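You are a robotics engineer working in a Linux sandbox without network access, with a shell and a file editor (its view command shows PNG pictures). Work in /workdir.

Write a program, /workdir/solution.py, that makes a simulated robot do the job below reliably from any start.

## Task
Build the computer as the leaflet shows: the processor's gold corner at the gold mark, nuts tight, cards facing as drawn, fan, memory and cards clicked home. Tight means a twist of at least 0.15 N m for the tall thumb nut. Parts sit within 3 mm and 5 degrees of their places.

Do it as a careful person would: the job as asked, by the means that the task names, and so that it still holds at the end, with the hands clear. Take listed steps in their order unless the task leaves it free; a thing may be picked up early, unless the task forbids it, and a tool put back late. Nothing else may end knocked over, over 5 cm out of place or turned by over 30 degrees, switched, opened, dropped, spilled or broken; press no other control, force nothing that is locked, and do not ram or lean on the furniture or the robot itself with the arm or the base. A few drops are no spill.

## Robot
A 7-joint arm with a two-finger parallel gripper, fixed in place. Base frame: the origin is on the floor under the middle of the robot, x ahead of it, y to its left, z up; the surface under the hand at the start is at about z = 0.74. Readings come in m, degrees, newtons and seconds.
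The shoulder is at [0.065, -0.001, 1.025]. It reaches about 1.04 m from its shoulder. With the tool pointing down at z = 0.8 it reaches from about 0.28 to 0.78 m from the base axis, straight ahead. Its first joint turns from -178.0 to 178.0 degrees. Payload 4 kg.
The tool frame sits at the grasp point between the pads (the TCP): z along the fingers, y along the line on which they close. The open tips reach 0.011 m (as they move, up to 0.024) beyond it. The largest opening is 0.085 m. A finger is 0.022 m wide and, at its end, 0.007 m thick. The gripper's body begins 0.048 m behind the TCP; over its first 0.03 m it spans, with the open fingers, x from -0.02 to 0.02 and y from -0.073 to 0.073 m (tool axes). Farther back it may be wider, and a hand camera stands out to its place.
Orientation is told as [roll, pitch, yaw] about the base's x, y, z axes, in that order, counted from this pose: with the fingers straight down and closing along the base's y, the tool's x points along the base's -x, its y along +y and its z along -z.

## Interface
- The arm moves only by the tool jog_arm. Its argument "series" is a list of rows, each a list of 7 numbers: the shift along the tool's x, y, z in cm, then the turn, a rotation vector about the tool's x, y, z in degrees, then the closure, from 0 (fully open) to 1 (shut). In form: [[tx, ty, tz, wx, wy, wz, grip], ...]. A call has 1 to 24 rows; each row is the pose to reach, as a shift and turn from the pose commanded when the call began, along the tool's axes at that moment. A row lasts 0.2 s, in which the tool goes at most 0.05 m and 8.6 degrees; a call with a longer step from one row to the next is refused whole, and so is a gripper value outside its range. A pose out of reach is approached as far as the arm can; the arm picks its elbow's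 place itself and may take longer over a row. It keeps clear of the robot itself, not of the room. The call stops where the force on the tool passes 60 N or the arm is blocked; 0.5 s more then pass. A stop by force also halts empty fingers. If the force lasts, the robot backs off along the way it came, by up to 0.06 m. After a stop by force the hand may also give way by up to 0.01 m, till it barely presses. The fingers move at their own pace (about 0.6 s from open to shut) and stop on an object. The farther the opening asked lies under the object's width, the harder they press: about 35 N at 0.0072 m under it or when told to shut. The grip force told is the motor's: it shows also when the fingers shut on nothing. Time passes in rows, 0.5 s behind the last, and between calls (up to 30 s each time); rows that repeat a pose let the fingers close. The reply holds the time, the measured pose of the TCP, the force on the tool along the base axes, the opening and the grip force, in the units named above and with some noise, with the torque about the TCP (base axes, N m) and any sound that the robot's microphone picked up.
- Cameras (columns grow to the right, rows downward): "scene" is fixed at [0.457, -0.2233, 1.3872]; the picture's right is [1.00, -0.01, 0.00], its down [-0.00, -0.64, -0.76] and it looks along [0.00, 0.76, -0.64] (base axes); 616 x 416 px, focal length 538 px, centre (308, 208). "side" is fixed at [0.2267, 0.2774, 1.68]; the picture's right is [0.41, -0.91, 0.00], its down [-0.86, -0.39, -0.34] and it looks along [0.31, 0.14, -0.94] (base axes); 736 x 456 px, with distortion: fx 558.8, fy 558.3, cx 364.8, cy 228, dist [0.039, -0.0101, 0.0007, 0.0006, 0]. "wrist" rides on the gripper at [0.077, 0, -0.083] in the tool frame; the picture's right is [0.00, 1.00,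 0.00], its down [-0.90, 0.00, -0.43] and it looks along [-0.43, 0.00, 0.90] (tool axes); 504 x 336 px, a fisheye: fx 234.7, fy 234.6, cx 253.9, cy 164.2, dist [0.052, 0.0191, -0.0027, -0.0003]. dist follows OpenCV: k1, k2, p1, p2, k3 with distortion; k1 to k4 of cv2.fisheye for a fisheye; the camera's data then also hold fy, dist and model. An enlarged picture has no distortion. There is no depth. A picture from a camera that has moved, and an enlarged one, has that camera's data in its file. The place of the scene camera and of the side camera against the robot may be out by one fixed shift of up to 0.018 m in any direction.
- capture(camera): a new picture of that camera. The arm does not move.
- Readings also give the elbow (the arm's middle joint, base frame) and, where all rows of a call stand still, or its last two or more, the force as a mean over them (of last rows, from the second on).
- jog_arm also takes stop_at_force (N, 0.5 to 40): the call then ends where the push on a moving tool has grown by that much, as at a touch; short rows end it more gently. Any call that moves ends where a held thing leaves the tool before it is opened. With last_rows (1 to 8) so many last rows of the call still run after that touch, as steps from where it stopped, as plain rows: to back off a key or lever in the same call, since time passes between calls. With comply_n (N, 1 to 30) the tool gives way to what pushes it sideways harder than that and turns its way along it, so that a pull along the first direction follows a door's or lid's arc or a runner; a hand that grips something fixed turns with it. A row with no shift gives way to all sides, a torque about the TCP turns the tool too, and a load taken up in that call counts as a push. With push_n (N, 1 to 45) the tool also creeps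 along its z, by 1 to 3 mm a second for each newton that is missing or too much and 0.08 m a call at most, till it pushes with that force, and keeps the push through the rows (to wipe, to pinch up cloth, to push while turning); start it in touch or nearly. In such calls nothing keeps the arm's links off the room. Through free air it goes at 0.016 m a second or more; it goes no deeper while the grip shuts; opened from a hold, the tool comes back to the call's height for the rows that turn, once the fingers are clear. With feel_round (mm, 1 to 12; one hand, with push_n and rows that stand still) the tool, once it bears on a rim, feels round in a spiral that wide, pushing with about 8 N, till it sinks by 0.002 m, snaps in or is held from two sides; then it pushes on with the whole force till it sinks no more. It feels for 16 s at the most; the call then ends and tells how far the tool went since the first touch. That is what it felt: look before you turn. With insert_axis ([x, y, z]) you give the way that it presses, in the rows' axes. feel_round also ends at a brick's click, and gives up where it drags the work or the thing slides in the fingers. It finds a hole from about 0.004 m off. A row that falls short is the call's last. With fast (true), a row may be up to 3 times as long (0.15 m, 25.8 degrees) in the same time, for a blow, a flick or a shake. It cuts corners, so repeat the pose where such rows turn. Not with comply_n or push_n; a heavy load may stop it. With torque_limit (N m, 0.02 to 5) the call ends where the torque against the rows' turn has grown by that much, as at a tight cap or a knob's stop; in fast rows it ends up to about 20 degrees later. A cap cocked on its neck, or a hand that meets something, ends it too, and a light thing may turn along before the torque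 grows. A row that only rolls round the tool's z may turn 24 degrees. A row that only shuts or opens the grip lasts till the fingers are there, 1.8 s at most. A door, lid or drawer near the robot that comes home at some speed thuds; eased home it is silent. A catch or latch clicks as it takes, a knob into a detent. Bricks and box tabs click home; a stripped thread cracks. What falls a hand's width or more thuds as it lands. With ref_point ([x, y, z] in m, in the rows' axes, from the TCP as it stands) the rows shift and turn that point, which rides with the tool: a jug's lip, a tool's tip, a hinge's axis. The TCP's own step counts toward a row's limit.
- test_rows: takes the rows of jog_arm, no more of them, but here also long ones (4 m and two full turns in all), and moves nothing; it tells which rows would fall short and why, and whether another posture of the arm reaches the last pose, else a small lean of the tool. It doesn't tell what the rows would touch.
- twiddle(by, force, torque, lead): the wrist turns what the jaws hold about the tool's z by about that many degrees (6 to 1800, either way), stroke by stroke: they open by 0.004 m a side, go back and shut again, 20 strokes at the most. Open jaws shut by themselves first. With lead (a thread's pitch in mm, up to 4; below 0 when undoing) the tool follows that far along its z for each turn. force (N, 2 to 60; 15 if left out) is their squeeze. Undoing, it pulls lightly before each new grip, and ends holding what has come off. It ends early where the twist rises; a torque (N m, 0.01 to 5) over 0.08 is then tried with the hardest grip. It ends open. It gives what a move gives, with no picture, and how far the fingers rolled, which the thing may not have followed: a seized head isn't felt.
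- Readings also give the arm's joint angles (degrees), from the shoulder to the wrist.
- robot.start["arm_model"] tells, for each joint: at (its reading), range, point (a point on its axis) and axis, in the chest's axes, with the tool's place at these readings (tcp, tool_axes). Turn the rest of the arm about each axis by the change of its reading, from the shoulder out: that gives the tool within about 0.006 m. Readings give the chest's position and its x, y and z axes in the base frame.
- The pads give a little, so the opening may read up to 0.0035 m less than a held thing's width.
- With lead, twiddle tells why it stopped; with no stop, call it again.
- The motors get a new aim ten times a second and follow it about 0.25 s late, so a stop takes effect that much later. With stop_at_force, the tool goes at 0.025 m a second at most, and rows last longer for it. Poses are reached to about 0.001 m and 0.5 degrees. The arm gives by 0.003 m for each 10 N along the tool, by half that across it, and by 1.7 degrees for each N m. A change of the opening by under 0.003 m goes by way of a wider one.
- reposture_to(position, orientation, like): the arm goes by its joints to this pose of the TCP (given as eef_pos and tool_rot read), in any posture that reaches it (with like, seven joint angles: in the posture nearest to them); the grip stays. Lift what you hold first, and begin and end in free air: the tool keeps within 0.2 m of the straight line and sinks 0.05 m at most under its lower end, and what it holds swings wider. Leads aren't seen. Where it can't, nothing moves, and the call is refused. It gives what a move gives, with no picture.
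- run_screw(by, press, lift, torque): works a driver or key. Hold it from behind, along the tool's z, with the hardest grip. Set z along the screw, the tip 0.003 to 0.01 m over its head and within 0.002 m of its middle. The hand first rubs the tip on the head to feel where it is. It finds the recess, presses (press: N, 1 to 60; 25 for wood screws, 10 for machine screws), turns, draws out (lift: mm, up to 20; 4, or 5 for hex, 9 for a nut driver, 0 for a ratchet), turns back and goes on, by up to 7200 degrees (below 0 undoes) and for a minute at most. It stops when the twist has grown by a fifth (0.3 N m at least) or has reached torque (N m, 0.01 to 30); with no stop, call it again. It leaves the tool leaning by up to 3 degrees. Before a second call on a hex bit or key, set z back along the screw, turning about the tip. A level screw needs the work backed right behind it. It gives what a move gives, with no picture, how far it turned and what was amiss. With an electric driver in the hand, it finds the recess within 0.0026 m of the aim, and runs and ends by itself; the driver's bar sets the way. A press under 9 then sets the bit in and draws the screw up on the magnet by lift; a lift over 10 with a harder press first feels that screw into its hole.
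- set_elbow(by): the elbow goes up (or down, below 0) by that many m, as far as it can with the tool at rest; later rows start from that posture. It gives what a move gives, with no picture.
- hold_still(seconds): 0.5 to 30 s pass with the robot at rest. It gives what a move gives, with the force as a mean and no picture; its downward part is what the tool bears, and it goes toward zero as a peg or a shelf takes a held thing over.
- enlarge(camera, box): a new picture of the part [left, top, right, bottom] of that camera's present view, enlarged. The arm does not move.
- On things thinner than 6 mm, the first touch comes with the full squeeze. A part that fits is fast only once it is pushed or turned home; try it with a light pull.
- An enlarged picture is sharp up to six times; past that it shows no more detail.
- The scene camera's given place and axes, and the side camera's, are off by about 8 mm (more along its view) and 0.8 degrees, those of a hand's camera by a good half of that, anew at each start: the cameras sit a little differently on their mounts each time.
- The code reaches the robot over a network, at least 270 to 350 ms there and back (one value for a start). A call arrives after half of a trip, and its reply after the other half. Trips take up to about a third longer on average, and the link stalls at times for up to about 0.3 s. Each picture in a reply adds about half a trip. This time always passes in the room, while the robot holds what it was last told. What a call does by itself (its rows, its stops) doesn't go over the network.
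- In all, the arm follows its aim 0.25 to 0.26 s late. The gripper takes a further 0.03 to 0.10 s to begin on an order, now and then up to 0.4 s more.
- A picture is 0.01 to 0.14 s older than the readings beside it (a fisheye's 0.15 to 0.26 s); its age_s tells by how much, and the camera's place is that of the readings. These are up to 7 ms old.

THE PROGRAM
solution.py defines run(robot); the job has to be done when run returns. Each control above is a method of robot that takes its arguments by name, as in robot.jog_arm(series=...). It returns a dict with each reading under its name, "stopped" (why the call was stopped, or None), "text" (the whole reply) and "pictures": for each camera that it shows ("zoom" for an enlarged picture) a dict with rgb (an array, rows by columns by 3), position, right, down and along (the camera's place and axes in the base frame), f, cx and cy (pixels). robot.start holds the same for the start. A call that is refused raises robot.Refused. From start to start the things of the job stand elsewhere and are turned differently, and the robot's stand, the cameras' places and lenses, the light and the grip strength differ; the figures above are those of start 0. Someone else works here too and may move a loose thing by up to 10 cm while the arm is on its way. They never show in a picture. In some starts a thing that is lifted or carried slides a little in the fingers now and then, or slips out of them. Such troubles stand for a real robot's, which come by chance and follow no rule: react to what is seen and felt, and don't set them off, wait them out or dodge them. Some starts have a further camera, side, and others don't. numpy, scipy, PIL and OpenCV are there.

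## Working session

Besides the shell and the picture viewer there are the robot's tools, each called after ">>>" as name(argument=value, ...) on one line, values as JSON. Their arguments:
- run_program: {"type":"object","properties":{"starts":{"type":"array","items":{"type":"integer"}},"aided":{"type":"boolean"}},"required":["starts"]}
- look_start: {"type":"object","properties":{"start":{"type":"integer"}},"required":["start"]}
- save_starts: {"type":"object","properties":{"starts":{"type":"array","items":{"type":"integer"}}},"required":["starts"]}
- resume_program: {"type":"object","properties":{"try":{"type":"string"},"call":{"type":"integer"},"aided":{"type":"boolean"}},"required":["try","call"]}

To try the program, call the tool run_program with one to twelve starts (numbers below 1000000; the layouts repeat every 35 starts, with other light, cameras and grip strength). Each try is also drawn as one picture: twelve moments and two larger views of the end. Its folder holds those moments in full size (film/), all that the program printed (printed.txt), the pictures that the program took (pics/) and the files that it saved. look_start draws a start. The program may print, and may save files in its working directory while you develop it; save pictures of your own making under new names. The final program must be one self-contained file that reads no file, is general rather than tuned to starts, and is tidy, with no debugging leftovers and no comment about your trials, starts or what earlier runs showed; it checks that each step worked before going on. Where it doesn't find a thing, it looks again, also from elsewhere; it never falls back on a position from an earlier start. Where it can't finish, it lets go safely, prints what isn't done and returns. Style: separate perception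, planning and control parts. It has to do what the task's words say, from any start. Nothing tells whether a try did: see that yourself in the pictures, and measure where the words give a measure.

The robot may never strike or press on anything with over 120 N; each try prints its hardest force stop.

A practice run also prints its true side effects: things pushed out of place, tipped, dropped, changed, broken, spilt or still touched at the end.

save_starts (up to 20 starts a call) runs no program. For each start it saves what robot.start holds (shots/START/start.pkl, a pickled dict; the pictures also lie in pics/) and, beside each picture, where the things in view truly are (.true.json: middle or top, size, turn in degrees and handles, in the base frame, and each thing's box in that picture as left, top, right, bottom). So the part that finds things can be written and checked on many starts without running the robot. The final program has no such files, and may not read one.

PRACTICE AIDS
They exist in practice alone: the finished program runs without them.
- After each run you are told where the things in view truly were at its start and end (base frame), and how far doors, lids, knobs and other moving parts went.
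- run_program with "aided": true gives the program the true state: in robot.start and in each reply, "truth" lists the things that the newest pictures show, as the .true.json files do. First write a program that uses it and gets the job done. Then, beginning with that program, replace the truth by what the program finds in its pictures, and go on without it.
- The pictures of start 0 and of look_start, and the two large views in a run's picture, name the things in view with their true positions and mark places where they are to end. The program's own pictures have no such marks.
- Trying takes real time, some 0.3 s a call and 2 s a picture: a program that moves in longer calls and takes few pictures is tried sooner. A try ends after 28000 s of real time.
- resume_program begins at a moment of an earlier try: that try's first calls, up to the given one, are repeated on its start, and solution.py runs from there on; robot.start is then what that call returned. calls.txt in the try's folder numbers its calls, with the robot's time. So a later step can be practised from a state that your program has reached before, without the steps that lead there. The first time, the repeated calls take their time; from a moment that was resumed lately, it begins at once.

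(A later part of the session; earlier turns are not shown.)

```bash
cd /workdir && ls && wc -l src/* && cat src/a_geometry.py src/b_kit.py
```

```text
__pycache__
build.py
dev
mont.py
pics
runs
shots
solution.py
src
start0
v
      0 src/__pycache__
    166 src/a_geometry.py
    100 src/b_kit.py
    166 src/c_fit.py
     80 src/d1_board.py
    138 src/d2_parts.py
    129 src/e2_grips.py
    100 src/e_plan.py
     83 src/f_arm.py
    322 src/g_job.py
   1284 totalwc: src/__pycache__: Is a directory
```

```bash
cd /workdir && cat src/c_fit.py src/d1_board.py
```

```text
from a_geometry import *
#>>

# -------------------------------------------------------------- perception

def opponent(rgb):
    """Log brightness and two colour differences, in which light and colour cast are mere offsets."""
    log = np.log(rgb.astype('f4') + 20)
    return np.stack([log.mean(-1), 1.5 * (log[..., 0] - log[..., 1]), 1.5 * (log[..., 1] - log[..., 2])], -1)


class View:
    """A picture with its camera. told is the camera's pose as reported, pose the corrected one."""

    def __init__(self, picture):
        self.rgb, self.model = picture['rgb'], picture.get('model')
        self.size = np.array(self.rgb.shape[1::-1])
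        self.focal = np.array([picture['f'], picture.get('fy', picture['f'])])
        self.centre = np.array([picture['cx'], picture['cy']]) - .5
        self.lens = np.array(picture.get('dist', ()))
        left, _, right = np.linalg.svd(np.array([picture[k] for k in ('right', 'down', 'along')]).T)
        self.told = self.pose = frame(1000 * np.array(picture['position']), left @ right)
        self.smooth = cv2.GaussianBlur(self.rgb.astype('f4'), (0, 0), .7)
        self.tool, self.screens, self.fields = None, [], {}

    def pixels(self, points):
        """Where points given in the camera's frame show."""
        if self.model == 'fisheye':
            angle = np.arctan2(np.linalg.norm(points[..., :2], axis=-1, keepdims=True), points[..., 2:])
            angle = np.minimum(angle, 1.5)
            flat = unit(points[..., :2]) * angle * np.polyval([*self.lens[::-1], 1], angle ** 2)
        else:
            flat = points[..., :2] / np.maximum(points[..., 2:], 1)
            if self.lens.size:
                flat = flat * np.polyval([*self.lens[1::-1], 1], np.minimum((flat ** 2).sum(-1, keepdims=True), 1))
        return flat * self.focal + self.centre

    def project(self, points):
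        return self.pixels(apply(inv(self.pose), points))

    def scale(self, point):
        """Pixels to the mm at this point."""
        return self.focal[0] / np.linalg.norm(self.pose[:3, 3] - point)

    def place(self, pixel, height):
        """The point at this height that shows at the pixel of an enlarged picture."""
        ray = self.pose[:3, :3] @ np.r_[(pixel - self.centre) / self.focal, 1]
        return self.pose[:3, 3] + ray * (height - self.pose[2, 3]) / ray[2]

    def shows(self, points, margin=2):
        """Which points lie in the picture and are not behind a screen, such as a finger."""
        pixels = self.project(points)
        clear = ((pixels > margin) & (pixels < self.size - 1 - margin)).all(-1)
        for pose, solids in self.screens:
            back = inv(pose)
            for solid in solids:
                clear[clear] = ~solid.blocks(apply(back, self.pose[:3, 3]), apply(back, points[clear]), .7)
        return clear

    def sample(self, pixels, image=None):
        pixels = pixels.astype('f4')
        return cv2.remap(self.smooth if image is None else image, pixels[..., 0], pixels[..., 1],
                         cv2.INTER_CUBIC if image is None else cv2.INTER_LINEAR, borderMode=cv2.BORDER_REPLICATE)

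    def field(self, blur):
        """The picture's edges, spread by the blur, as vectors at twice the angle of their normals."""
        if blur not in self.fields:
            root = 16 * np.sqrt(self.smooth.clip(0) + 10)
            dx, dy = (cv2.Sobel(root, cv2.CV_32F, *order) / 8 for order in ((1, 0), (0, 1)))
            doubled = ((dx + 1j * dy) ** 2).sum(-1)
            slope = 16 * np.sqrt(doubled)
            crest = cv2.Canny(slope.real.astype('i2'), slope.imag.astype('i2'), 30, 30, L2gradient=True) > 0
            doubled *= crest / (abs(doubled) + 25)
            spread = 2.5 * blur * cv2.GaussianBlur(np.dstack([doubled.real, doubled.imag]), (0, 0), blur)
            self.fields[blur] = spread / np.maximum(1, np.linalg.norm(spread, axis=-1, keepdims=True))
        return self.fields[blur]

    @cached_property
    def hsv(self):
        return cv2.split(cv2.cvtColor(self.smooth / 255, cv2.COLOR_RGB2HSV))

    @cached_property
    def standing_out(self):
        """Which pixels differ from the surface around them."""
        surface = cv2.resize(cv2.medianBlur(self.rgb[::3, ::3].copy(), 31), self.rgb.shape[1::-1])
        return np.linalg.norm(opponent(self.smooth) - opponent(surface), axis=-1) > .25

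    def painted(self, least_hue, greatest_hue, least_saturation, *_):
        """Which pixels have this colour."""
        hue, saturation, value = self.hsv
        return ((hue - least_hue) % 360 <= greatest_hue - least_hue) & (saturation > least_saturation) & (value > .12)

    def share(self, mask, corners):
        """How much of the outline around these points the mask fills."""
        inside = np.zeros(mask.shape, 'u1')
        cv2.fillConvexPoly(inside, cv2.convexHull(self.project(corners).round().astype('i4')), 1)
        return (mask & (inside > 0)).sum() / max(inside.sum(), 1)

    def edges(self, shape, pose, margin=2):
        """The shape's edge points in view: own coordinates, pixels, normals, and how much each counts."""
        eye = apply(inv(pose), self.pose[:3, 3])
        points, ways, outline = shape.seen_from(eye)
        keep = self.shows(apply(pose, points), margin)
        points, ways = points[keep], ways[keep]
        pixels = self.project(apply(pose, points))
        along = self.project(apply(pose, points + .1 * ways)) - pixels
        broadside = np.linalg.norm(np.cross(ways, unit(points - eye)), axis=1)
        return points, pixels, unit(along)[:, ::-1] * [-1, 1], np.where(outline[keep], 1, .6) * broadside


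def match_edges(view, shape, pose, reach):
    """Pairs each edge point of the shape with the picture's edge within reach pixels of it."""
    points, pixels, normals, worth = view.edges(shape, pose, reach + 3)
    if not len(points):
        return points, pixels, normals, np.zeros(0)
    offsets, along = np.arange(-reach - 1, reach + 1.01, .5), normals[:, ::-1] * [1, -1]
    line = pixels[:, None] + offsets[:, None] * normals[:, None]
    profile = sum(view.sample(line + k * along[:, None]) for k in (-1.5, 0, 1.5)) / 3
    slope = np.linalg.norm(profile[:, 2:] - profile[:, :-2], axis=2)
    before, peak, after, offsets = slope[:, :-2], slope[:, 1:-1], slope[:, 2:], offsets[2:-2]
    merit = np.where((peak > before) & (peak >= after) & (peak > 3),
                     np.sqrt(peak) * np.exp(-.5 * (offsets / (.6 * reach)) ** 2), 0)
    best = np.arange(len(points)), merit.argmax(1)
    before, peak, after = before[best], peak[best], after[best]
    offset = offsets[best[1]] + .25 * (before - after) / np.minimum(before - 2 * peak + after, -1e-6)
    weight = (merit[best] > 0) * np.minimum(peak, 20) / 20 * worth
    return points, pixels + (offset * (weight > 0))[:, None] * normals, normals, weight


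def adjust(views, shape, pose, freedom, mount_freedom=None, reaches=(12, 8, 6, 4, 3, 2), about=None):
    """Moves the shape, and if asked the camera on its mount, till its edges lie on those in the views.

    The freedoms tell how far each of the six coordinates is expected to be out, in the shape's frame or the
    frame about. Returns the pose, the camera's correction and the share of edge points that lie on an edge.
    """
    freedom = np.r_[freedom, () if mount_freedom is None else mount_freedom]
    stiffness, change = np.diag(1 / (freedom + 1e-4) ** 2), np.zeros(len(freedom))
    cameras, support, about = [view.pose for view in views], 0., pose if about is None else about

    def place(x):
        if mount_freedom is not None:
            for view, camera in zip(views, cameras):
                view.pose = camera @ nudge(x[6:])
        return about @ nudge(x[:6]) @ inv(about) @ pose

    def misses(x):
        at = place(x)
        return np.concatenate([((view.project(apply(at, points)) - found) * normals).sum(1)
                               for view, (points, found, normals, _) in zip(views, pairs)])

    for reach in reaches:
        at = place(change)
        pairs = [match_edges(view, shape, at, reach) for view in views]
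        strength, miss = np.concatenate([p[3] for p in pairs]), misses(change)
        if len(miss) < 20:
            support = 0.
            break
        slopes = np.stack([(misses(change + d) - miss) / .01 for d in .01 * np.eye(len(change))], 1)
        step = np.zeros(len(change))
        for k in range(8):
            weight = strength / (1 + ((miss + slopes @ step) / max(.5, .5 * reach * .7 ** k)) ** 2)
            step = -np.linalg.solve(slopes.T @ (slopes * weight[:, None]) + stiffness,
                                    slopes.T @ (weight * miss) + stiffness @ change)
        change += step
        support = np.mean((strength > 0) & (abs(miss + slopes @ step) < 1.2))
    return place(change), nudge(np.r_[change[6:], np.zeros(6)]), support
from c_fit import *
from b_kit import *
#>>

def board_pattern():
    """The board from above at 1 mm a pixel, with zero mean."""
    x, y = np.meshgrid(*[np.arange(-150, 151)] * 2)
    paint = np.tile(np.float32((20, 65, 45)), (*x.shape, 1))
    patches = [(slot, colour) for slots, colour in SLOTS.values() for slot in slots]
    patches += [((0, 32, 47, 47), SLOTS['white'][1]), ((0, 32, 38, 38), SLOTS['yellow'][1])]
    for (x0, y0, length, width), colour in patches:
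        paint[(abs(x - x0) < length / 2) & (abs(y - y0) < width / 2)] = colour
    pattern, inside = opponent(cv2.GaussianBlur(paint, (0, 0), 2.5)), (abs(x) < 103) & (abs(y) < 88)
    return (pattern - pattern[inside].mean(0)) * inside[..., None]


def spot_board(view, around, span, yaws, grain):
    """Correlates the board's pattern with the picture laid flat. Returns the score and the board's pose."""
    steps = np.arange(-span - 150, span + 150, grain)
    x, y = np.meshgrid(around[0] + steps, around[1] + steps)
    pixels = view.project(np.stack([x, y, np.full(x.shape, around[2] + SLOT_TOP - 2)], -1))
    flat = opponent(view.sample(pixels, cv2.GaussianBlur(view.smooth, (0, 0), 1)))
    window, size, pattern = (int(190 / grain) | 1,) * 2, int(300 / grain) | 1, board_pattern()
    contrast = window[0] * np.sqrt((cv2.blur(flat ** 2, window) - cv2.blur(flat, window) ** 2).sum(-1).clip(0) + .03)
    inner, best = np.s_[size // 2:-(size // 2), size // 2:-(size // 2)], (-1., None)
    for yaw in yaws:
        warp = cv2.getRotationMatrix2D((150, 150), -float(yaw), 1 / grain) + [0, 0, size // 2 - 150]
        template = cv2.warpAffine(pattern, warp, (size, size))
        score = cv2.matchTemplate(flat, template / np.linalg.norm(template), cv2.TM_CCORR) / contrast[inner]
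        at = np.unravel_index(score.argmax(), score.shape)
        if score[at] > best[0]:
            best = score[at], shift(x[inner][at], y[inner][at], around[2]) @ turn('z', yaw)
    return best


def calibrate(views, board):
    """The board's pose and the correction of the camera's reported pose, from views at several angles."""
    corners, seen = np.array([(90 * i, 70 * j, SLOT_TOP) for i, j in CORNERS]), []
    for view in views:
        pose = spot_board(view, board[:3, 3], 30, yaw_of(board) + np.arange(-5, 6), 1.5)[1]
        pose, _, support = adjust([view], BOARD, pose, (5, 5, 10, 2, 2, 2), reaches=(10, 8, 6, 4, 3))
        if support > .6:
            seen.append((view, view.project(apply(pose, corners))))
    if len(seen) < 4:
        raise Setback('the board is not clear in enough views')

    def misses(x):
        points = apply(board @ nudge([*x[:3], 0, 0, x[3]]), corners)
        return np.r_[np.ravel([view.pixels(apply(inv(view.told @ nudge(x[4:])), points)) - pixels
                               for view, pixels in seen]), .02 * x[4:]]

    x = least_squares(misses, np.zeros(10), loss='soft_l1').x
    for view, _ in seen:
        view.pose = view.told @ nudge(x[4:])
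    board, more, support = adjust([view for view, _ in seen], BOARD, board @ nudge([*x[:3], 0, 0, x[3]]),
                                  (2, 2, 2, 0, 0, 1), (2, 2, 2, 1, 1, 1), (4, 3, 2, 2))
    if support < .7:
        raise Setback('the views of the board disagree')
    return board, nudge(x[4:]) @ more


class Eye:
    """The wrist camera."""

    def __init__(self, robot, arm):
        self.robot, self.arm = robot, arm
        self.whole = View(robot.capture(camera='wrist')['pictures']['wrist'])
        self.mount, self.correction = inv(arm.pose) @ self.whole.told, np.eye(4)

    def look(self, target, radius, others=()):
        """An enlarged picture of what lies within the radius of the target; the hand and other parts may screen it."""
        local = apply(inv(self.arm.pose @ self.mount @ self.correction), target)
        half = np.clip(self.whole.focal[0] * np.arctan(radius / np.linalg.norm(local)), 42, 160)
        centre = np.clip(self.whole.pixels(local), half, self.whole.size - half)
        corners = [int(c) for c in (*(centre - half), *(centre + half))]
        view = View(self.robot.enlarge(camera='wrist', box=corners)['pictures']['zoom'])
        view.pose, view.tool = view.told @ self.correction, view.told @ inv(self.mount)
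        view.screens = [(view.tool, hand_solids(self.arm.opening)),
                        *((part.pose, [s for s in part.shape.solids if s.hides]) for part in others)]
        return view
```

```bash
cd /workdir && cat src/d2_parts.py src/e_plan.py
```

```text
from d1_board import *
#>>

SURE, POSSIBLE = .55, .35  # merits of a match


def blobs(view, kind, level):
    """Places where a patch of about the part's size and colour shows, each with its strength."""
    mask = (view.standing_out & (view.painted(*kind.colour) if kind.colour else True)).astype('f4')
    size = .3 * kind.shape.radius * view.scale(view.place(view.centre, level))
    peak = cv2.GaussianBlur(mask, (0, 0), size) - cv2.GaussianBlur(mask, (0, 0), 2 * size)
    tops = peak == cv2.dilate(peak, np.ones((int(3 * size) | 1,) * 2))
    height = level + .6 * np.ptp(kind.shape.corners[:, 2])
    return [(peak[row, column], view.place(np.array([column, row]), height))
            for row, column in np.argwhere(tops & (peak > .2 * (kind.colour[3] if kind.colour else .4)))]


def resting_poses(kind, floors, grain, fallen):
    """The ways in which the part may stand, or have fallen, over the base's origin, each with its shape."""
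    shape = kind.shape if fallen else kind.in_holder or kind.shape
    falls = {NUT: (180, 81), SINK: (180,), PROCESSOR: (180,), FAN: (180, 90)}.get(kind, (90, -90))
    for angle in falls if fallen else (0,):
        tilt, span = turn('x', angle) @ shift(*-kind.shape.middle), 360 if angle % 180 else kind.symmetry
        count = max(1, int(np.radians(span) * shape.radius / (1.3 * grain)))
        for floor in floors:
            lift = floor - apply(tilt, shape.corners)[:, 2].min()
            yield from ((shape, shift(z=lift) @ turn('z', span * k / count) @ tilt) for k in range(count))


def match_score(views, shape, pose, grain, shifts=np.zeros((1, 2))):
    """How well the shape's edges lie along those in the views, from -1 to 1, at each level shift."""
    total, count = 0, 0
    for view in views:
        points, ways, outline = shape.seen_from(apply(inv(pose), view.pose[:3, 3]))
        some = np.s_[::max(1, len(points) // 100)]
        points, ways = apply(pose, points[some]), ways[some] @ pose[:3, :3].T
        pixels, *others = view.project(np.stack([points, points + [1, 0, 0], points + [0, 1, 0], points + ways]))
        per_x, per_y, along = others - pixels
        weight = np.where(outline[some], 1, .6) * np.linalg.norm(along, axis=1)
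        angle = 2 * np.arctan2(along[:, 1], along[:, 0])
        found = cv2.remap(view.field(max(1, round(.55 * grain * view.scale(pose[:3, 3])))),
                          (pixels[:, None] + shifts @ np.stack([per_x, per_y], 1)).astype('f4'), None, cv2.INTER_LINEAR)
        total -= (weight * np.cos(angle)) @ found[..., 0] + (weight * np.sin(angle)) @ found[..., 1]
        count += weight.sum()
    return total / count


def refine(views, kind, shape, pose, free_tilt=False):
    """The part, fitted to the views from about this pose."""
    tilt = 4 if free_tilt or kind is SINK or tilt_of(pose) > 10 else 0
    reaches, grain = ((10, 6, 4, 3, 2), 2) if views[0].scale(pose[:3, 3]) > 1.8 else ((5, 3, 2), 3)
    pose, _, support = adjust(views, shape, pose, (3, 3, 3, tilt, tilt, 4 if kind.symmetry else 0), reaches=reaches)
    merit = match_score(views, shape, pose, grain)[0] * min(1, support / .6)
    if kind.colour:
        paint = np.mean([view.share(view.painted(*kind.colour), apply(pose, kind.shape.corners)) for view in views])
        merit *= min(1, paint / kind.colour[3])
    return Part(kind, pose, shape, float(merit))


def recognise(views, kind, around, floors, span, grain, fallen=False):
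    """The best match for a part of this kind within the span around a place."""
    steps = np.arange(-span, span + .1, grain)
    shifts, matches = np.stack(np.meshgrid(steps, steps), -1).reshape(-1, 2), []
    for shape, rest in resting_poses(kind, floors, grain, fallen):
        pose = shift(*around[:2]) @ rest
        scores = match_score(views, shape, pose, grain, shifts)
        matches.append((scores.max(), shape, shift(*shifts[scores.argmax()]) @ pose))
    matches.sort(key=lambda match: -match[0])
    return max((refine(views, kind, shape, pose) for score, shape, pose in matches[:3] if score >= matches[0][0] - .04),
               key=lambda part: part.merit)


def floors_at(board, kind, place):
    """The heights on which a part may rest at this place."""
    local = apply(inv(board), place) * [1, 1, 0]
    off_mat, heights = MAT.distance(local + [0, 0, TABLE_TOP / 2] + [[20 * i, 20 * j, 0] for i, j in CORNERS]), []
    if off_mat.min() < 0:
        heights += [0, 10] if kind is PROCESSOR else [0]
    if off_mat.max() > 0:
        heights += [TABLE_TOP + 4 * (kind is SINK)]
    if abs(local[0]) < 115 and abs(local[1]) < 100:
        heights += [BOARD_TOP, SLOT_TOP]
    return board[2, 3] + np.array(heights)


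def find_parts(views, kind, board, wanted, known, fallen=False, on_board=False):
    """What looks like a part of this kind in the views, best first, apart from the known parts."""
    found, tried = [], []
    reach = .7 * kind.shape.radius * np.array([(1, 0, 0), (0, 1, 0), (-1, 0, 0), (0, -1, 0)])
    for _, place in sorted((blob for view in views for blob in blobs(view, kind, board[2, 3])), key=lambda b: -b[0]):
        x, y, _ = apply(inv(board), place)
        sure = [*known, *(part for part in found if part.merit > SURE)]
        showing = [view for view in views if view.shows(place + reach).all()]
        if len(sure) - len(known) == wanted:
            break
        if (not showing or abs(x) > 480 or not -215 < y < 200 or abs(x) < 110 and abs(y) < 97 and not on_board
                or any(np.linalg.norm(place - other) < 10 for other in tried)
                or any(solid.distance(apply(inv(part.pose), place)) < 6 for part in sure for solid in part.shape.solids)):
            continue
        tried.append(place)
        span = 27 if kind is PROCESSOR else 9 + .4 * kind.shape.radius
        part = recognise(showing, kind, place, floors_at(board, kind, place), span, 3, fallen)
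        twins = [other for other in found if np.linalg.norm(other.middle - part.middle) < 16]
        if (all(part.merit > other.merit for other in twins) and part.merit > POSSIBLE
                and all(np.linalg.norm(other.middle - part.middle) > 16 for other in known)):
            found = [other for other in found if other not in twins] + [part]
    return sorted(found, key=lambda part: -part.merit)


def gold_corner(views, pose, near, far):
    """The pose, turned by quarter turns so that the gold patch lies in its corner at -x, -y."""
    patch = [(-near, -near, 0), (-far, -near, 0), (-far, -far, 0), (-near, -far, 0)]
    poses = [pose @ turn('z', angle) for angle in (0, 90, 180, 270)]
    gold = [np.mean([view.share(view.painted(*PROCESSOR.colour), apply(at, patch)) for view in views]) for at in poses]
    if max(gold) < .15 or max(gold) < 2 * sorted(gold)[-2]:
        raise Setback('no gold corner shows')
    return poses[int(np.argmax(gold))]


def along_fins(views, pose):
    """The heat sink's pose, with y along its fins."""
    steps = np.linspace(-15, 15, 90)
    top = apply(pose, np.stack([*np.meshgrid(steps, steps), np.full((90, 90), 24.)], -1))
    stripes = sum(np.array([abs(np.diff(view.sample(view.project(top)), axis=axis)).mean() for axis in (0, 1)])
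                  for view in views)
    return pose @ turn('z', 90 * (stripes[0] > stripes[1]))


def free_spots(views, board):
    """Places on the mat where nothing shows."""
    spots, square = [], np.array([(24 * i, 24 * j, 0) for i, j in CORNERS])
    for x in range(-240, 241, 20):
        for y in range(-150, 81, 20):
            corners = apply(board, square + [x, y, 0])
            shares = [view.share(view.standing_out, corners) for view in views if view.shows(corners).all()]
            if shares and min(shares) < .004 and (abs(x) > 135 or abs(y) > 122):
                spots.append(corners.mean(0))
    return spots
from b_kit import *
#>>

# ---------------------------------------------------------------- planning

def tool_pose(place, yaw, lean=(0., 0.)):
    """The tool pointing down, turned by yaw, then leaned by a level rotation vector."""
    return shift(*place) @ nudge([0, 0, 0, *lean, 0]) @ turn('z', yaw) @ FLIP


def yaw_and_lean(tool):
    back = -tool[:3, 2]
    lean = unit(np.cross(UP, back))[:2] * np.degrees(np.arccos(np.clip(back[2], -1, 1)))
    return yaw_of(nudge([0, 0, 0, *-lean, 0]) @ tool @ FLIP), lean


class Reach:
    """What the arm can reach with its elbow up, from the robot's own account of its joints."""

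    def __init__(self, start):
        model = start['arm_model']
        joints = 1000 * (np.array(model['point']) + start['chest position'])
        self.shoulder = np.r_[joints[0, :2], joints[1, 2]]
        self.upper, self.fore = np.linalg.norm(joints[3] - joints[1]), np.linalg.norm(joints[5] - joints[3])
        self.span = self.upper + self.fore - 14
        self.hand = np.linalg.norm(1000 * (np.array(model['tcp']) - model['point'][5]))

    def wrist(self, tool):
        return apply(tool, [0, 0, -self.hand]) - self.shoulder

    def azimuth(self, tool):
        return float(np.degrees(np.arctan2(*self.wrist(tool)[1::-1])))

    def roll(self, tool):
        """About what the last joint reads at this pose."""
        return float(wrap(180 - self.azimuth(tool) + yaw_and_lean(tool)[0]))

    def allows(self, tool):
        wrist = self.wrist(tool)
        span, out = np.linalg.norm(wrist), np.linalg.norm(wrist[:2])
        if not (290 < span < self.span and out > 200 and abs(self.roll(tool)) < 150):
            return False
        pitch = np.arctan2(wrist[2], out) - np.arccos((span ** 2 + self.fore ** 2 - self.upper ** 2)
                                                      / (2 * span * self.fore))
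        forearm = np.r_[wrist[:2] / out * np.cos(pitch), np.sin(pitch)]
        return bool(forearm @ tool[:3, 2] > np.cos(np.radians(108)))

    def outward(self, place):
        return np.r_[unit(place[:2] - self.shoulder[:2]), 0]

    def leaned(self, tool, pivot=None):
        """The pose, leaned about the pivot as little as brings the wrist within reach."""
        pivot = tool[:3, 3] if pivot is None else pivot
        axis = np.cross(self.outward(pivot), UP)
        for angle in range(50):
            pose = shift(*pivot) @ nudge([0, 0, 0, *(angle * axis)]) @ shift(*-pivot) @ tool
            if np.linalg.norm(self.wrist(pose)) < self.span - 2:
                break
        return pose

    def drawn_in(self, tool):
        """The pose, shifted towards the robot as little as brings the wrist within reach."""
        while np.linalg.norm(self.wrist(tool)) > self.span - 4 and np.linalg.norm(self.wrist(tool)[:2]) > 200:
            tool = shift(*(-2 * self.outward(tool[:3, 3]))) @ tool
        return tool

    def facing(self, place, roll, lean=(0., 0.)):
        """The tool at this place, turned so that the last joint reads about roll."""
        return tool_pose(place, roll - 180 + self.azimuth(tool_pose(place, 0, lean)), lean)

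    def tidy(self, tool):
        """A pose at the same place that is well within the last joint's range."""
        return self.facing(tool[:3, 3], np.clip(self.roll(tool), -130, 130), yaw_and_lean(tool)[1])

    def line(self, start, goal, roll, step):
        """Poses from start to goal that turn the way the last joint allows, and its reading at the goal."""
        (yaw, lean), (goal_yaw, goal_lean) = yaw_and_lean(start), yaw_and_lean(goal)
        swing = wrap(self.azimuth(goal) - self.azimuth(start))
        spin = wrap(goal_yaw - yaw)
        spin += 360 * round((self.roll(goal) - (roll + spin - swing)) / 360)
        way = goal[:3, 3] - start[:3, 3]
        count = int(max(np.linalg.norm(way) / step, np.hypot(spin, 1.3 * np.linalg.norm(goal_lean - lean)) / 7.5)) + 1
        return [tool_pose(start[:3, 3] + share * way, yaw + share * spin, lean + share * (goal_lean - lean))
                for share in np.arange(1, count + 1) / count], roll + spin - swing


def lowest(tool, opening):
    """The height of the hand's lowest point."""
    return min(apply(tool, solid.corners)[:, 2].min() for solid in hand_solids(opening, camera=True))


def viewpoint(reach, mount, target, distance, roll, clear_of, slant=0., aside=0.):
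    """A pose from which the camera sees the target past the open fingers, with the hand above clear_of."""
    sight = apply(frame(axes=mount[:3, :3]), [0, -np.sin(np.radians(12)), np.cos(np.radians(12))])
    while True:
        tool = reach.facing(target, roll) @ turn('y', slant) @ shift(*-(mount[:3, 3] + distance * sight + [0, aside, 0]))
        tool = reach.leaned(tool, target)
        if lowest(tool, WIDEST) >= clear_of:
            return tool
        distance += 10
```

```bash
cd /workdir && cat src/a_geometry.py src/b_kit.py
```

```text
"""Builds the computer that the leaflet shows.

Lengths are in mm and angles in degrees. Poses are 4 x 4 matrices in the
robot's base frame. The file has five parts: geometry, the kit's shapes,
perception, planning and control; the job itself is at the end.
"""
from dataclasses import dataclass
from functools import cache, cached_property

import cv2
import numpy as np
from scipy.optimize import least_squares
from scipy.spatial.transform import Rotation


class Setback(Exception):
    """A step did not work as expected; it may be tried again."""


# ---------------------------------------------------------------- geometry

UP = np.array([0., 0., 1.])


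def unit(v):
    return v / (np.linalg.norm(v, axis=-1, keepdims=True) + 1e-12)


def wrap(angle, period=360):
    return (angle + period / 2) % period - period / 2


def frame(place=(0, 0, 0), axes=np.eye(3)):
    pose = np.eye(4)
    pose[:3, :3], pose[:3, 3] = axes, place
    return pose


def shift(x=0., y=0., z=0.):
    return frame((x, y, z))


def nudge(step):
    """The pose of a shift and a rotation vector; the inverse of gap."""
    return frame(step[:3], Rotation.from_rotvec(step[3:6], degrees=True).as_matrix())


def turn(axis, angle):
    return nudge([0, 0, 0, *(angle * np.eye(3)['xyz'.index(axis)])])


def inv(pose):
    return frame(-pose[:3, :3].T @ pose[:3, 3], pose[:3, :3].T)


def apply(pose, points):
    return np.asarray(points, float) @ pose[:3, :3].T + pose[:3, 3]


def gap(a, b):
    """Shift and rotation vector from pose a to pose b, in the axes of a."""
    d = inv(a) @ b
    return np.r_[d[:3, 3], Rotation.from_matrix(d[:3, :3]).as_rotvec(degrees=True)]


def raised(pose, height):
    return shift(z=height) @ pose


def yaw_of(pose):
    return np.degrees(np.arctan2(pose[1, 0], pose[0, 0]))


def tilt_of(pose):
    return np.degrees(np.arccos(np.clip(pose[2, 2], -1, 1)))


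def apart(a, b):
    """Level distance between two poses."""
    return np.linalg.norm(a[:2, 3] - b[:2, 3])


class Solid:
    """A convex prism along z, with the edges that a camera can make out.

    edges names them: t(op), b(ottom), s(ides). The sides of a smooth solid
    show only as its outline; rounding is the radius of the edges.
    """

    def __init__(self, outline, z0, z1, edges='tbs', smooth=False, rounding=0., hides=True):
        here = np.array(outline, float)
        count, there = len(here), np.roll(here, -1, 0)
        way = unit(there - here)
        side, up = np.c_[way[:, 1], -way[:, 0], np.zeros(count)], np.tile(UP, (count, 1))
        low, high = np.c_[here, np.full(count, z0)], np.c_[here, np.full(count, z1)]
        kinds = {'t': (high, np.roll(high, -1, 0), up, side, True),
                 'b': (low, np.roll(low, -1, 0), -up, side, True),
                 's': (low, high, side, np.roll(side, 1, 0), not smooth)}
        self.edges = [(*kinds[k][:4], np.full(count, kinds[k][4]), np.full(count, rounding * kinds[k][4]))
                      for k in edges]
        self.normals = np.r_[side, [UP, -UP]]
        self.levels = np.r_[(side * low).sum(1), z1, -z0]
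        self.corners, self.hides = np.r_[low, high], hides

    def blocks(self, eye, points, grown=-.05):
        """Which points the solid hides from the eye."""
        room = self.levels + grown - self.normals @ eye
        rate = (points - eye) @ self.normals.T
        reach = room / np.where(rate == 0, 1e-12, rate)
        enter, leave = np.where(rate < 0, reach, 0).max(1), np.where(rate >= 0, reach, 1).min(1)
        return np.maximum(enter, 0) < np.minimum(leave, 1)

    def distance(self, points):
        """A lower bound of the distance to each point; negative inside."""
        return (points @ self.normals.T - self.levels).max(-1)


def box(x0, x1, y0, y1, z0, z1, **options):
    x0, x1, y0, y1 = *sorted((x0, x1)), *sorted((y0, y1))
    return Solid([(x0, y0), (x1, y0), (x1, y1), (x0, y1)], z0, z1, **options)


def slab(x, y, length, width, z0, z1, **options):
    return box(x - length / 2, x + length / 2, y - width / 2, y + width / 2, z0, z1, **options)


def cylinder(x, y, radius, z0, z1, facets=32, **options):
    a = np.arange(facets) * 2 * np.pi / facets
    return Solid(np.c_[x + radius * np.cos(a), y + radius * np.sin(a)], z0, z1, smooth=True, **options)


def ring(x, y, radius, z, facets=24):
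    return cylinder(x, y, radius, z - .1, z, facets, edges='t', hides=False)


class Shape:
    """Solids together, with their edges cut into sample points."""

    def __init__(self, solids, step=1.):
        self.solids = solids
        start, end, face1, face2, sharp, rounding = (
            np.concatenate(column) for column in zip(*(e for s in solids for e in s.edges)))
        counts = np.maximum(1, np.linalg.norm(end - start, axis=1) // step).astype(int)
        edge = np.repeat(np.arange(len(counts)), counts)
        share = np.concatenate([(np.arange(n) + .5) / n for n in counts])
        self.points = start[edge] + (end - start)[edge] * share[:, None]
        self.ways = unit(end - start)[edge]
        self.face1, self.face2 = face1[edge], face2[edge]
        self.sharp, self.rounding = sharp[edge], rounding[edge]
        self.corners = np.concatenate([s.corners for s in solids])
        self.middle = (self.corners.min(0) + self.corners.max(0)) / 2
        self.radius = np.linalg.norm(self.corners - self.middle, axis=1).max()

    def seen_from(self, eye):
        """The edge points that show from there, their directions, and which are outline."""
        sight = eye - self.points
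        front1, front2 = (self.face1 * sight).sum(1) > 0, (self.face2 * sight).sum(1) > 0
        shown = (front1 != front2) | (front1 & front2 & self.sharp)
        for solid in self.solids:
            if solid.hides:
                shown[shown] = ~solid.blocks(eye, self.points[shown])
        outline, ways = (front1 != front2)[shown], self.ways[shown]
        corner, across = (self.face1 + self.face2)[shown], unit(np.cross(ways, sight[shown]))
        across *= np.sign((across * corner).sum(1))[:, None]
        bulge = np.where(outline[:, None], across, unit(corner)) - corner
        return self.points[shown] + self.rounding[shown, None] * bulge, ways, outline
from a_geometry import *
#>>

# --------------------------------------------------------- the kit's shapes
# The board's frame lies under its middle, x along the card slots and y towards the socket.
# A part's frame lies in the middle of its top (the heat sink's: of its plate), a card's front is -y.

CORNERS = ((-1, -1), (1, -1), (1, 1), (-1, 1))
TABLE_TOP, BOARD_TOP, SLOT_TOP, STUD_TOP = -11., 18.2, 24.5, 37.
SOCKET = shift(0, 32)
STUDS = [SOCKET @ shift(36 * i, 36 * j) for i, j in CORNERS]
SLOTS = {  # colour: (x, y, length in x, length in y) of each slot, and its paint
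    'white': ([(x, 32, 7.85, 70.4) for x in (-66, -90, 66, 90)], (190, 185, 165)),
    'red': ([(-40, -38, 76.3, 7.85)], (150, 25, 35)),
    'yellow': ([(-62, -72, 32.4, 7.85)], (170, 135, 30)),
    'blue': ([(66, -38, 24.3, 7.85)], (30, 70, 140)),
    'purple': ([(66, -72, 28.3, 7.85)], (80, 40, 120))}
BOARD = Shape([slab(0, 32, 46.7, 46.7, BOARD_TOP, 22.9, edges='t'),
               *(slab(*slot, BOARD_TOP, SLOT_TOP, edges='t') for slots, _ in SLOTS.values() for slot in slots),
               slab(0, 0, 199.6, 175.6, 16.6, BOARD_TOP, edges='t'),
               slab(0, 0, 214.8, 189.8, 0, 10, edges='', rounding=1.5)], step=2.)
MAT = box(-280, 268, -190, 115, TABLE_TOP, 0, edges='t')
FITTINGS = Shape([MAT, *(cylinder(*stud[:2, 3], 3, BOARD_TOP, STUD_TOP, 8, edges='t') for stud in STUDS)])
BEHIND_MAT = shift(0, 150, TABLE_TOP) @ turn('x', -17)  # room is left there for the leaflet, which leans back
LEAFLET = Shape([box(-250, 300, 0, 150, 0, 340, edges='ts')], step=5.)


@dataclass(eq=False)
class Kind:
    """A kind of part."""
    name: str
    shape: Shape
    symmetry: float  # the least turn about z after which its outline is the same
    colour: tuple = None  # least hue, greatest hue, least saturation and least share of the outline
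    in_holder: Shape = None  # a card together with the holder that it comes in
    tongue: float = 0.  # x of the middle of a card's contacts

    @property
    def height(self):
        return -self.shape.corners[:, 2].min()


def card(name, colour, size, holder, fronts=(), tongue=0., rounding=0.):
    length, thickness, height = size
    solids = [slab(0, 0, length, thickness, -height, 0, rounding=rounding),
              *(box(x0, x1, y, -thickness / 2, z0, z1, rounding=r) for x0, x1, y, z0, z1, r in fronts)]
    stand = slab(tongue, 0, *holder, -height - 6.5, -height, rounding=.6)
    return Kind(name, Shape(solids), 360 if fronts else 180, colour, Shape([*solids, stand]), tongue)


PROCESSOR = Kind('processor', Shape([slab(0, 0, 37.4, 37.4, -6.1, 0, rounding=.5)]), 90, (36, 60, .5, .02))
SINK = Kind('heat sink', Shape([slab(0, 0, 85.5, 85.5, -3, 0), slab(0, 0, 49.6, 50, 0, 24, edges='t'),
                                *(ring(36 * i, 36 * j, 3.4, 0, 16) for i, j in CORNERS)], step=1.5), 90)
NUT = Kind('thumb nut', Shape([cylinder(0, 0, 11.1, -11.8, 0), cylinder(0, 0, 4.9, -28, -11.8, edges='s'),
                               cylinder(0, 0, 6.1, -42.7, -28)]), 0)
FAN = Kind('fan', Shape([slab(0, 0, 50.1, 50.1, -15, 0, rounding=2.2), ring(0, 0, 22.9, -.4, 48),
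                         ring(0, 0, 8.9, -.4)]), 90, (5, 32, .55, .15))
MEMORY = card('memory module', (155, 196, .42, .2), (67.7, 6, 25.5), (77.2, 14.3), rounding=.9)
BLUE = card('blue flash drive', (213, 232, .45, .4), (28, 8, 38.1), (41, 24.3), rounding=.9)
RED = card('red graphics card', (-45, 8, .4, .3), (109.7, 1.6, 52), (93, 24.3),
           [(-45.9, 49.9, -11.8, -52, -2.2, 1.8)], tongue=-6)
PURPLE = card('purple radio card', (238, 295, .3, .2), (29.8, 1.6, 32), (45, 24.3),
              [(-8, 8, -4.8, -15, -3.1, .5), (-13, 13, -4.8, -32, -17.5, 0)])
YELLOW = card('yellow sound card', (25, 58, .48, .3), (79.8, 1.6, 40), (49, 24.3),
              [(-25.8, 33.2, -4.8, -21.7, -2.4, .3), (-34.5, 34.5, -6.8, -39.2, -26.7, 0)], tongue=-12)


@dataclass(eq=False)
class Part:
    """A part where it was last seen. merit tells how well it matched."""
    kind: Kind
    pose: np.ndarray
    shape: Shape
    merit: float = 1.
    seated: bool = False

    @property
    def middle(self):
        return apply(self.pose, self.kind.shape.middle)


# The hand, in the tool's frame.
FLIP = frame(axes=np.diag([-1., 1., -1.]))
WIDEST = 85.3


def tip_depth(opening):
    """How far the finger tips reach beyond the tool's point."""
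    return np.interp(opening, [0, 8.6, 21, 34, 42, 51, 68, 85], [24.3, 24.6, 24.4, 23.5, 22.6, 20.9, 17.1, 11.1])


def hand_solids(opening, camera=False):
    tip, half = tip_depth(opening), opening / 2
    solids = [box(-38, 38, -45, 45, -260, -75), box(-20, 20, -73, 73, -80, -48)]
    for side in (-1, 1):
        solids += [box(-11, 11, side * half, side * (half + 7.5), tip - 38, tip),
                   box(-9, 9, side * half, side * (half + 13), tip - 38, tip - 6),
                   box(-15, 15, side * half, side * (half + 25), tip - 45, tip - 28),
                   box(-20, 20, side * (half - 8), side * (half / 2 + 46), -60, tip - 45)]
    return solids + [box(30, 97, -22, 22, -125, -70)] * camera
```

```bash
cd /workdir && cat src/e2_grips.py src/f_arm.py
```

```text
from e_plan import *
#>>

# Where the fingers take a part: the point between the pads, the turns of the closing line about z,
# the width there, how much wider the fingers come, and how far their tips go beyond the point.
PINCHES = {
    PROCESSOR: ((0, 0, -2), range(0, 360, 90), 37.5, 14, 2.3),
    SINK: ((0, 0, 15), range(0, 360, 90), 54.9, 17, 10),
    NUT: ((0, 0, -5.9), range(0, 360, 30), 22.2, 13, 4.4),
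    FAN: ((0, 0, -4.5), range(0, 360, 90), 50.1, 13, 4.5),
    MEMORY: ((0, 0, -6.5), (0, 180), 6, 7, 6.5),
    BLUE: ((0, 0, -8), (0, 180), 8.1, 8, 8),
    RED: ((-6, -5.35, -9), (0, 180), 12.5, 8, 8),
    PURPLE: ((0, -2, -7), (0, 180), 5.7, 7, 5.5),
    YELLOW: ((-12, -2, -7), (0, 180), 5.7, 7, 5.5)}
# Ways to take less of the part: sideways and back along the fingers, with what that costs.
YIELDS = ((0, 0, 0), (0, 2, 4), (4, 0, 6), (-4, 0, 6), (4, 2, 10), (-4, 2, 10), (0, 4, 14), (5, 4, 18), (-5, 4, 18))


@dataclass
class Transfer:
    """How a part is taken, and where it goes."""
    part: Part
    held: np.ndarray  # the part's pose in the tool's frame
    width: float
    opening: float
    goal: np.ndarray


class Bench:
    """Where the board and the parts are, and what the hand can do among them."""

    def __init__(self, reach, board):
        self.reach, self.board, self.parts = reach, board, []

    def obstacles(self, place, but):
        """Solids and edge points of what stands near the place."""
        things = [(self.board, BOARD), (self.board, FITTINGS), (self.board @ BEHIND_MAT, LEAFLET),
                  *((part.pose, part.shape) for part in self.parts
                    if part is not but and np.linalg.norm(part.middle - place) < 200)]
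        return [(inv(pose), shape.solids) for pose, shape in things], np.concatenate(
            [apply(pose, shape.points[::3]) for pose, shape in things])

    def room(self, tool, opening, obstacles):
        """The least distance between the hand and the obstacles or the table."""
        bodies, points = obstacles
        hand, points = hand_solids(opening, camera=True), apply(inv(tool), points)
        corners = apply(tool, np.concatenate([solid.corners for solid in hand]))
        return min(corners[:, 2].min() - self.board[2, 3] - TABLE_TOP,
                   *(solid.distance(points).min() for solid in hand),
                   *(solid.distance(apply(back, corners)).min() for back, solids in bodies for solid in solids))

    def can_work_at(self, tool, slack=0.):
        """Whether the arm gets to the pose and can rise from it; slack is a lean that would do no harm."""
        return all(self.reach.allows(shift(*(-5.4 * slack * self.reach.outward(tool[:3, 3]))) @ raised(tool, height))
                   for height in (0, 35))

    def transfer(self, part, goals, in_line=False):
        """The easiest way to bring the part to one of the goals, given with their costs, or None.

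        in_line asks for a grip with the fingers along the part's axis.
        """
        centre, turns, width, spare, bite = PINCHES[part.kind]
        leans = (0,) if in_line else range(-180, 180, 5) if part.kind is NUT else range(-35, 36, 5)
        stances = [shift(*centre) @ turn('z', angle) @ turn('y', lean) @ FLIP @ shift(z=bite - tip_depth(width))
                   for angle in turns for lean in leans]

        def strain(tool):
            lean = 180 - tilt_of(tool)
            return lean + lean ** 2 / 50 + 40 * abs(tool[2, 1]) + 1000 * (lean > 76 or abs(tool[2, 1]) > .3)

        stances = [s for s in stances if strain(part.pose @ s) < 130 and self.can_work_at(part.pose @ s)]
        options = sorted((cost + strain(part.pose @ s) + strain(goal @ s), i, k)
                         for i, s in enumerate(stances) for k, (goal, cost) in enumerate(goals) if strain(goal @ s) < 1000)
        itself = [(inv(part.pose), part.shape.solids)], apply(part.pose, part.shape.points[::3])
        here, theres = self.obstacles(part.middle, part), {}

        @cache
        def room_here(i, aside, back):
            tool = part.pose @ stances[i] @ shift(aside, 0, -back)
            if self.room(tool, width + spare, itself) < .5:
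                return -1
            return min(self.room(tool, opening, here) for opening in (width, width + spare))

        best, checks = (np.inf, None), 0
        for cost, i, k in options:
            goal = goals[k][0]
            if cost >= best[0] or checks > 1500:
                break
            if not self.can_work_at(goal @ stances[i], slack=2):
                continue
            cost += .03 * (abs(self.reach.roll(part.pose @ stances[i])) + abs(self.reach.roll(goal @ stances[i])))
            for aside, back, extra in YIELDS:
                if cost + extra >= best[0] or room_here(i, aside, back) < .8:
                    continue
                stance, checks = stances[i] @ shift(aside, 0, -back), checks + 1
                if k not in theres:
                    theres[k] = self.obstacles(goal[:3, 3], part)
                room = min(room_here(i, aside, back), self.room(raised(goal @ stance, 2), width + 5, theres[k]))
                if room >= .8 and cost + extra + 2 * max(0, 8 - room) < best[0]:
                    best = cost + extra + 2 * max(0, 8 - room), Transfer(part, inv(stance), width, width + spare, goal)
        return best[1]

    def to_seat(self, part, seat):
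        """The transfer of a part into its seat, or None."""
        turns = {NUT: range(0, 360, 30), FAN: range(0, 360, 90), SINK: (0, 180)}.get(part.kind, (0,))
        return self.transfer(part, [(seat @ turn('z', angle), 0) for angle in turns], in_line=part.kind is NUT)

    def to_spot(self, part, spots):
        """The transfer of a part to one of the free spots, from where it is easier to take, or None.

        It is stood upright if the hand can turn it that far. If not, it is laid with its foot away from the robot.
        """
        def handiness(spot):
            crowd = min([np.linalg.norm((other.middle - spot)[:2]) - other.kind.shape.radius
                         for other in self.parts if other is not part] + [60])
            return abs(np.linalg.norm((spot - self.reach.shoulder)[:2]) - 520) / 10 + 60 - crowd

        def resting(spot, axes):
            pose = axes @ shift(*-part.kind.shape.middle)
            return shift(*spot) @ raised(pose, -apply(pose, part.kind.shape.corners)[:, 2].min())

        goals = []
        for spot in sorted(spots, key=handiness)[:3]:
            goals += [(resting(spot, turn('z', yaw)), 0) for yaw in range(0, 360, 30)]
            away = np.degrees(np.arctan2(*self.reach.outward(spot)[1::-1])) - 90
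            goals += [(resting(spot, turn('z', away + yaw) @ turn('x', tilt)), 250 + abs(yaw) / 5 + tilt - 90)
                      for yaw in range(-120, 121, 40) for tilt in (90, 100, 110) if tilt_of(part.pose) > 45 and part.kind is NUT]
        return self.transfer(part, goals)
from e_plan import *
#>>

# ----------------------------------------------------------------- control

class Arm:
    """Moves the tool along poses given in the base frame."""

    def __init__(self, robot):
        self.robot = robot
        self.reach = Reach(robot.start)
        self._read(robot.start)
        self.aim, self.doubt = self.pose, 1.
        self.closure = float(np.clip(1 - self.opening / WIDEST, 0, 1))

    def _read(self, reply):
        self.reply, self.joints = reply, np.array(reply['joint angles'])
        axes = Rotation.from_euler('xyz', reply['tool_rot'], degrees=True).as_matrix()
        self.pose = frame(1000 * np.array(reply['eef_pos']), axes) @ FLIP
        self.opening, self.squeeze = 1000 * reply['opening'], reply['gripper_force']
        self.force = np.array(reply.get('mean force', reply['force']))

    def command(self, name, **arguments):
        """Runs one of the robot's own routines; returns why it stopped, if it did."""
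        self._read(getattr(self.robot, name)(**arguments))
        self.aim, self.doubt = self.pose, 1.
        return self.reply['stopped']

    def jog(self, poses, opening=None, at_rest=True, **options):
        """One call with a row for each pose; returns why it stopped, if it did.

        Rows count from the commanded pose, which the robot doesn't tell. The aim is an
        estimate of it, drawn towards the measured pose whenever the arm is at rest.
        """
        if opening is not None:
            self.closure = float(np.clip(1 - opening / WIDEST, 0, 1))
        rows = [[*(step[:3] / 10).tolist(), *step[3:].tolist(), self.closure]
                for step in (gap(self.aim, pose) for pose in poses)]
        self._read(self.robot.jog_arm(series=rows, **options))
        off = gap(poses[-1], self.pose)
        self.doubt += .02 + ((10 * np.linalg.norm(rows[-1][:3]) + 3 * np.linalg.norm(rows[-1][3:6])) / 100) ** 2
        if self.reply['stopped'] or 'push_n' in options or at_rest and abs(off).max() > 3:
            self.aim, self.doubt = self.pose, 1.
        elif at_rest and np.linalg.norm(self.force) < 6:
            share = self.doubt / (self.doubt + 1)
            self.aim, self.doubt = poses[-1] @ nudge(share * off), share
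        else:
            self.aim = poses[-1]
        return self.reply['stopped']

    def follow(self, goals, opening=None, step=40., **options):
        """Goes through the goals on straight lines; returns why it stopped, if it did."""
        poses, at, roll = [], self.aim, self.joints[6]
        for goal in goals:
            line, roll = self.reach.line(at, goal, roll, step)
            poses, at = poses + line, goal
        poses += [at] * (2 if step > 10 else 1 if step > 2 else 0)
        while poses:
            count = min(24, len(poses))
            while np.linalg.norm(gap(self.aim, poses[count - 1])[3:]) > 165:
                count -= 1
            stopped = self.jog(poses[:count], opening, count == len(poses), **options)
            if stopped:
                return stopped
            poses = poses[count:]
        return None

    def move(self, *goals, opening=None, step=40., **options):
        """Like follow, where the way should be free."""
        stopped = self.follow(goals, opening, step, **options)
        if stopped:
            raise Setback(f'the arm stopped on its way ({stopped[:90]})')

    def grip(self, opening):
        self.jog([self.aim], opening)

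    def straighten(self):
        """Brings the elbow up over the line from the shoulder to the hand."""
        if self.joints[1] < 0 or abs(self.joints[2]) > 40:
            goal = self.reach.tidy(self.pose)
            self.command('reposture_to', position=(goal[:3, 3] / 1000).tolist(),
                         orientation=Rotation.from_matrix((goal @ FLIP)[:3, :3]).as_euler('xyz', degrees=True).tolist(),
                         like=[self.reach.azimuth(goal), 25., 0., 80., 0., 75., self.reach.roll(goal)])
```

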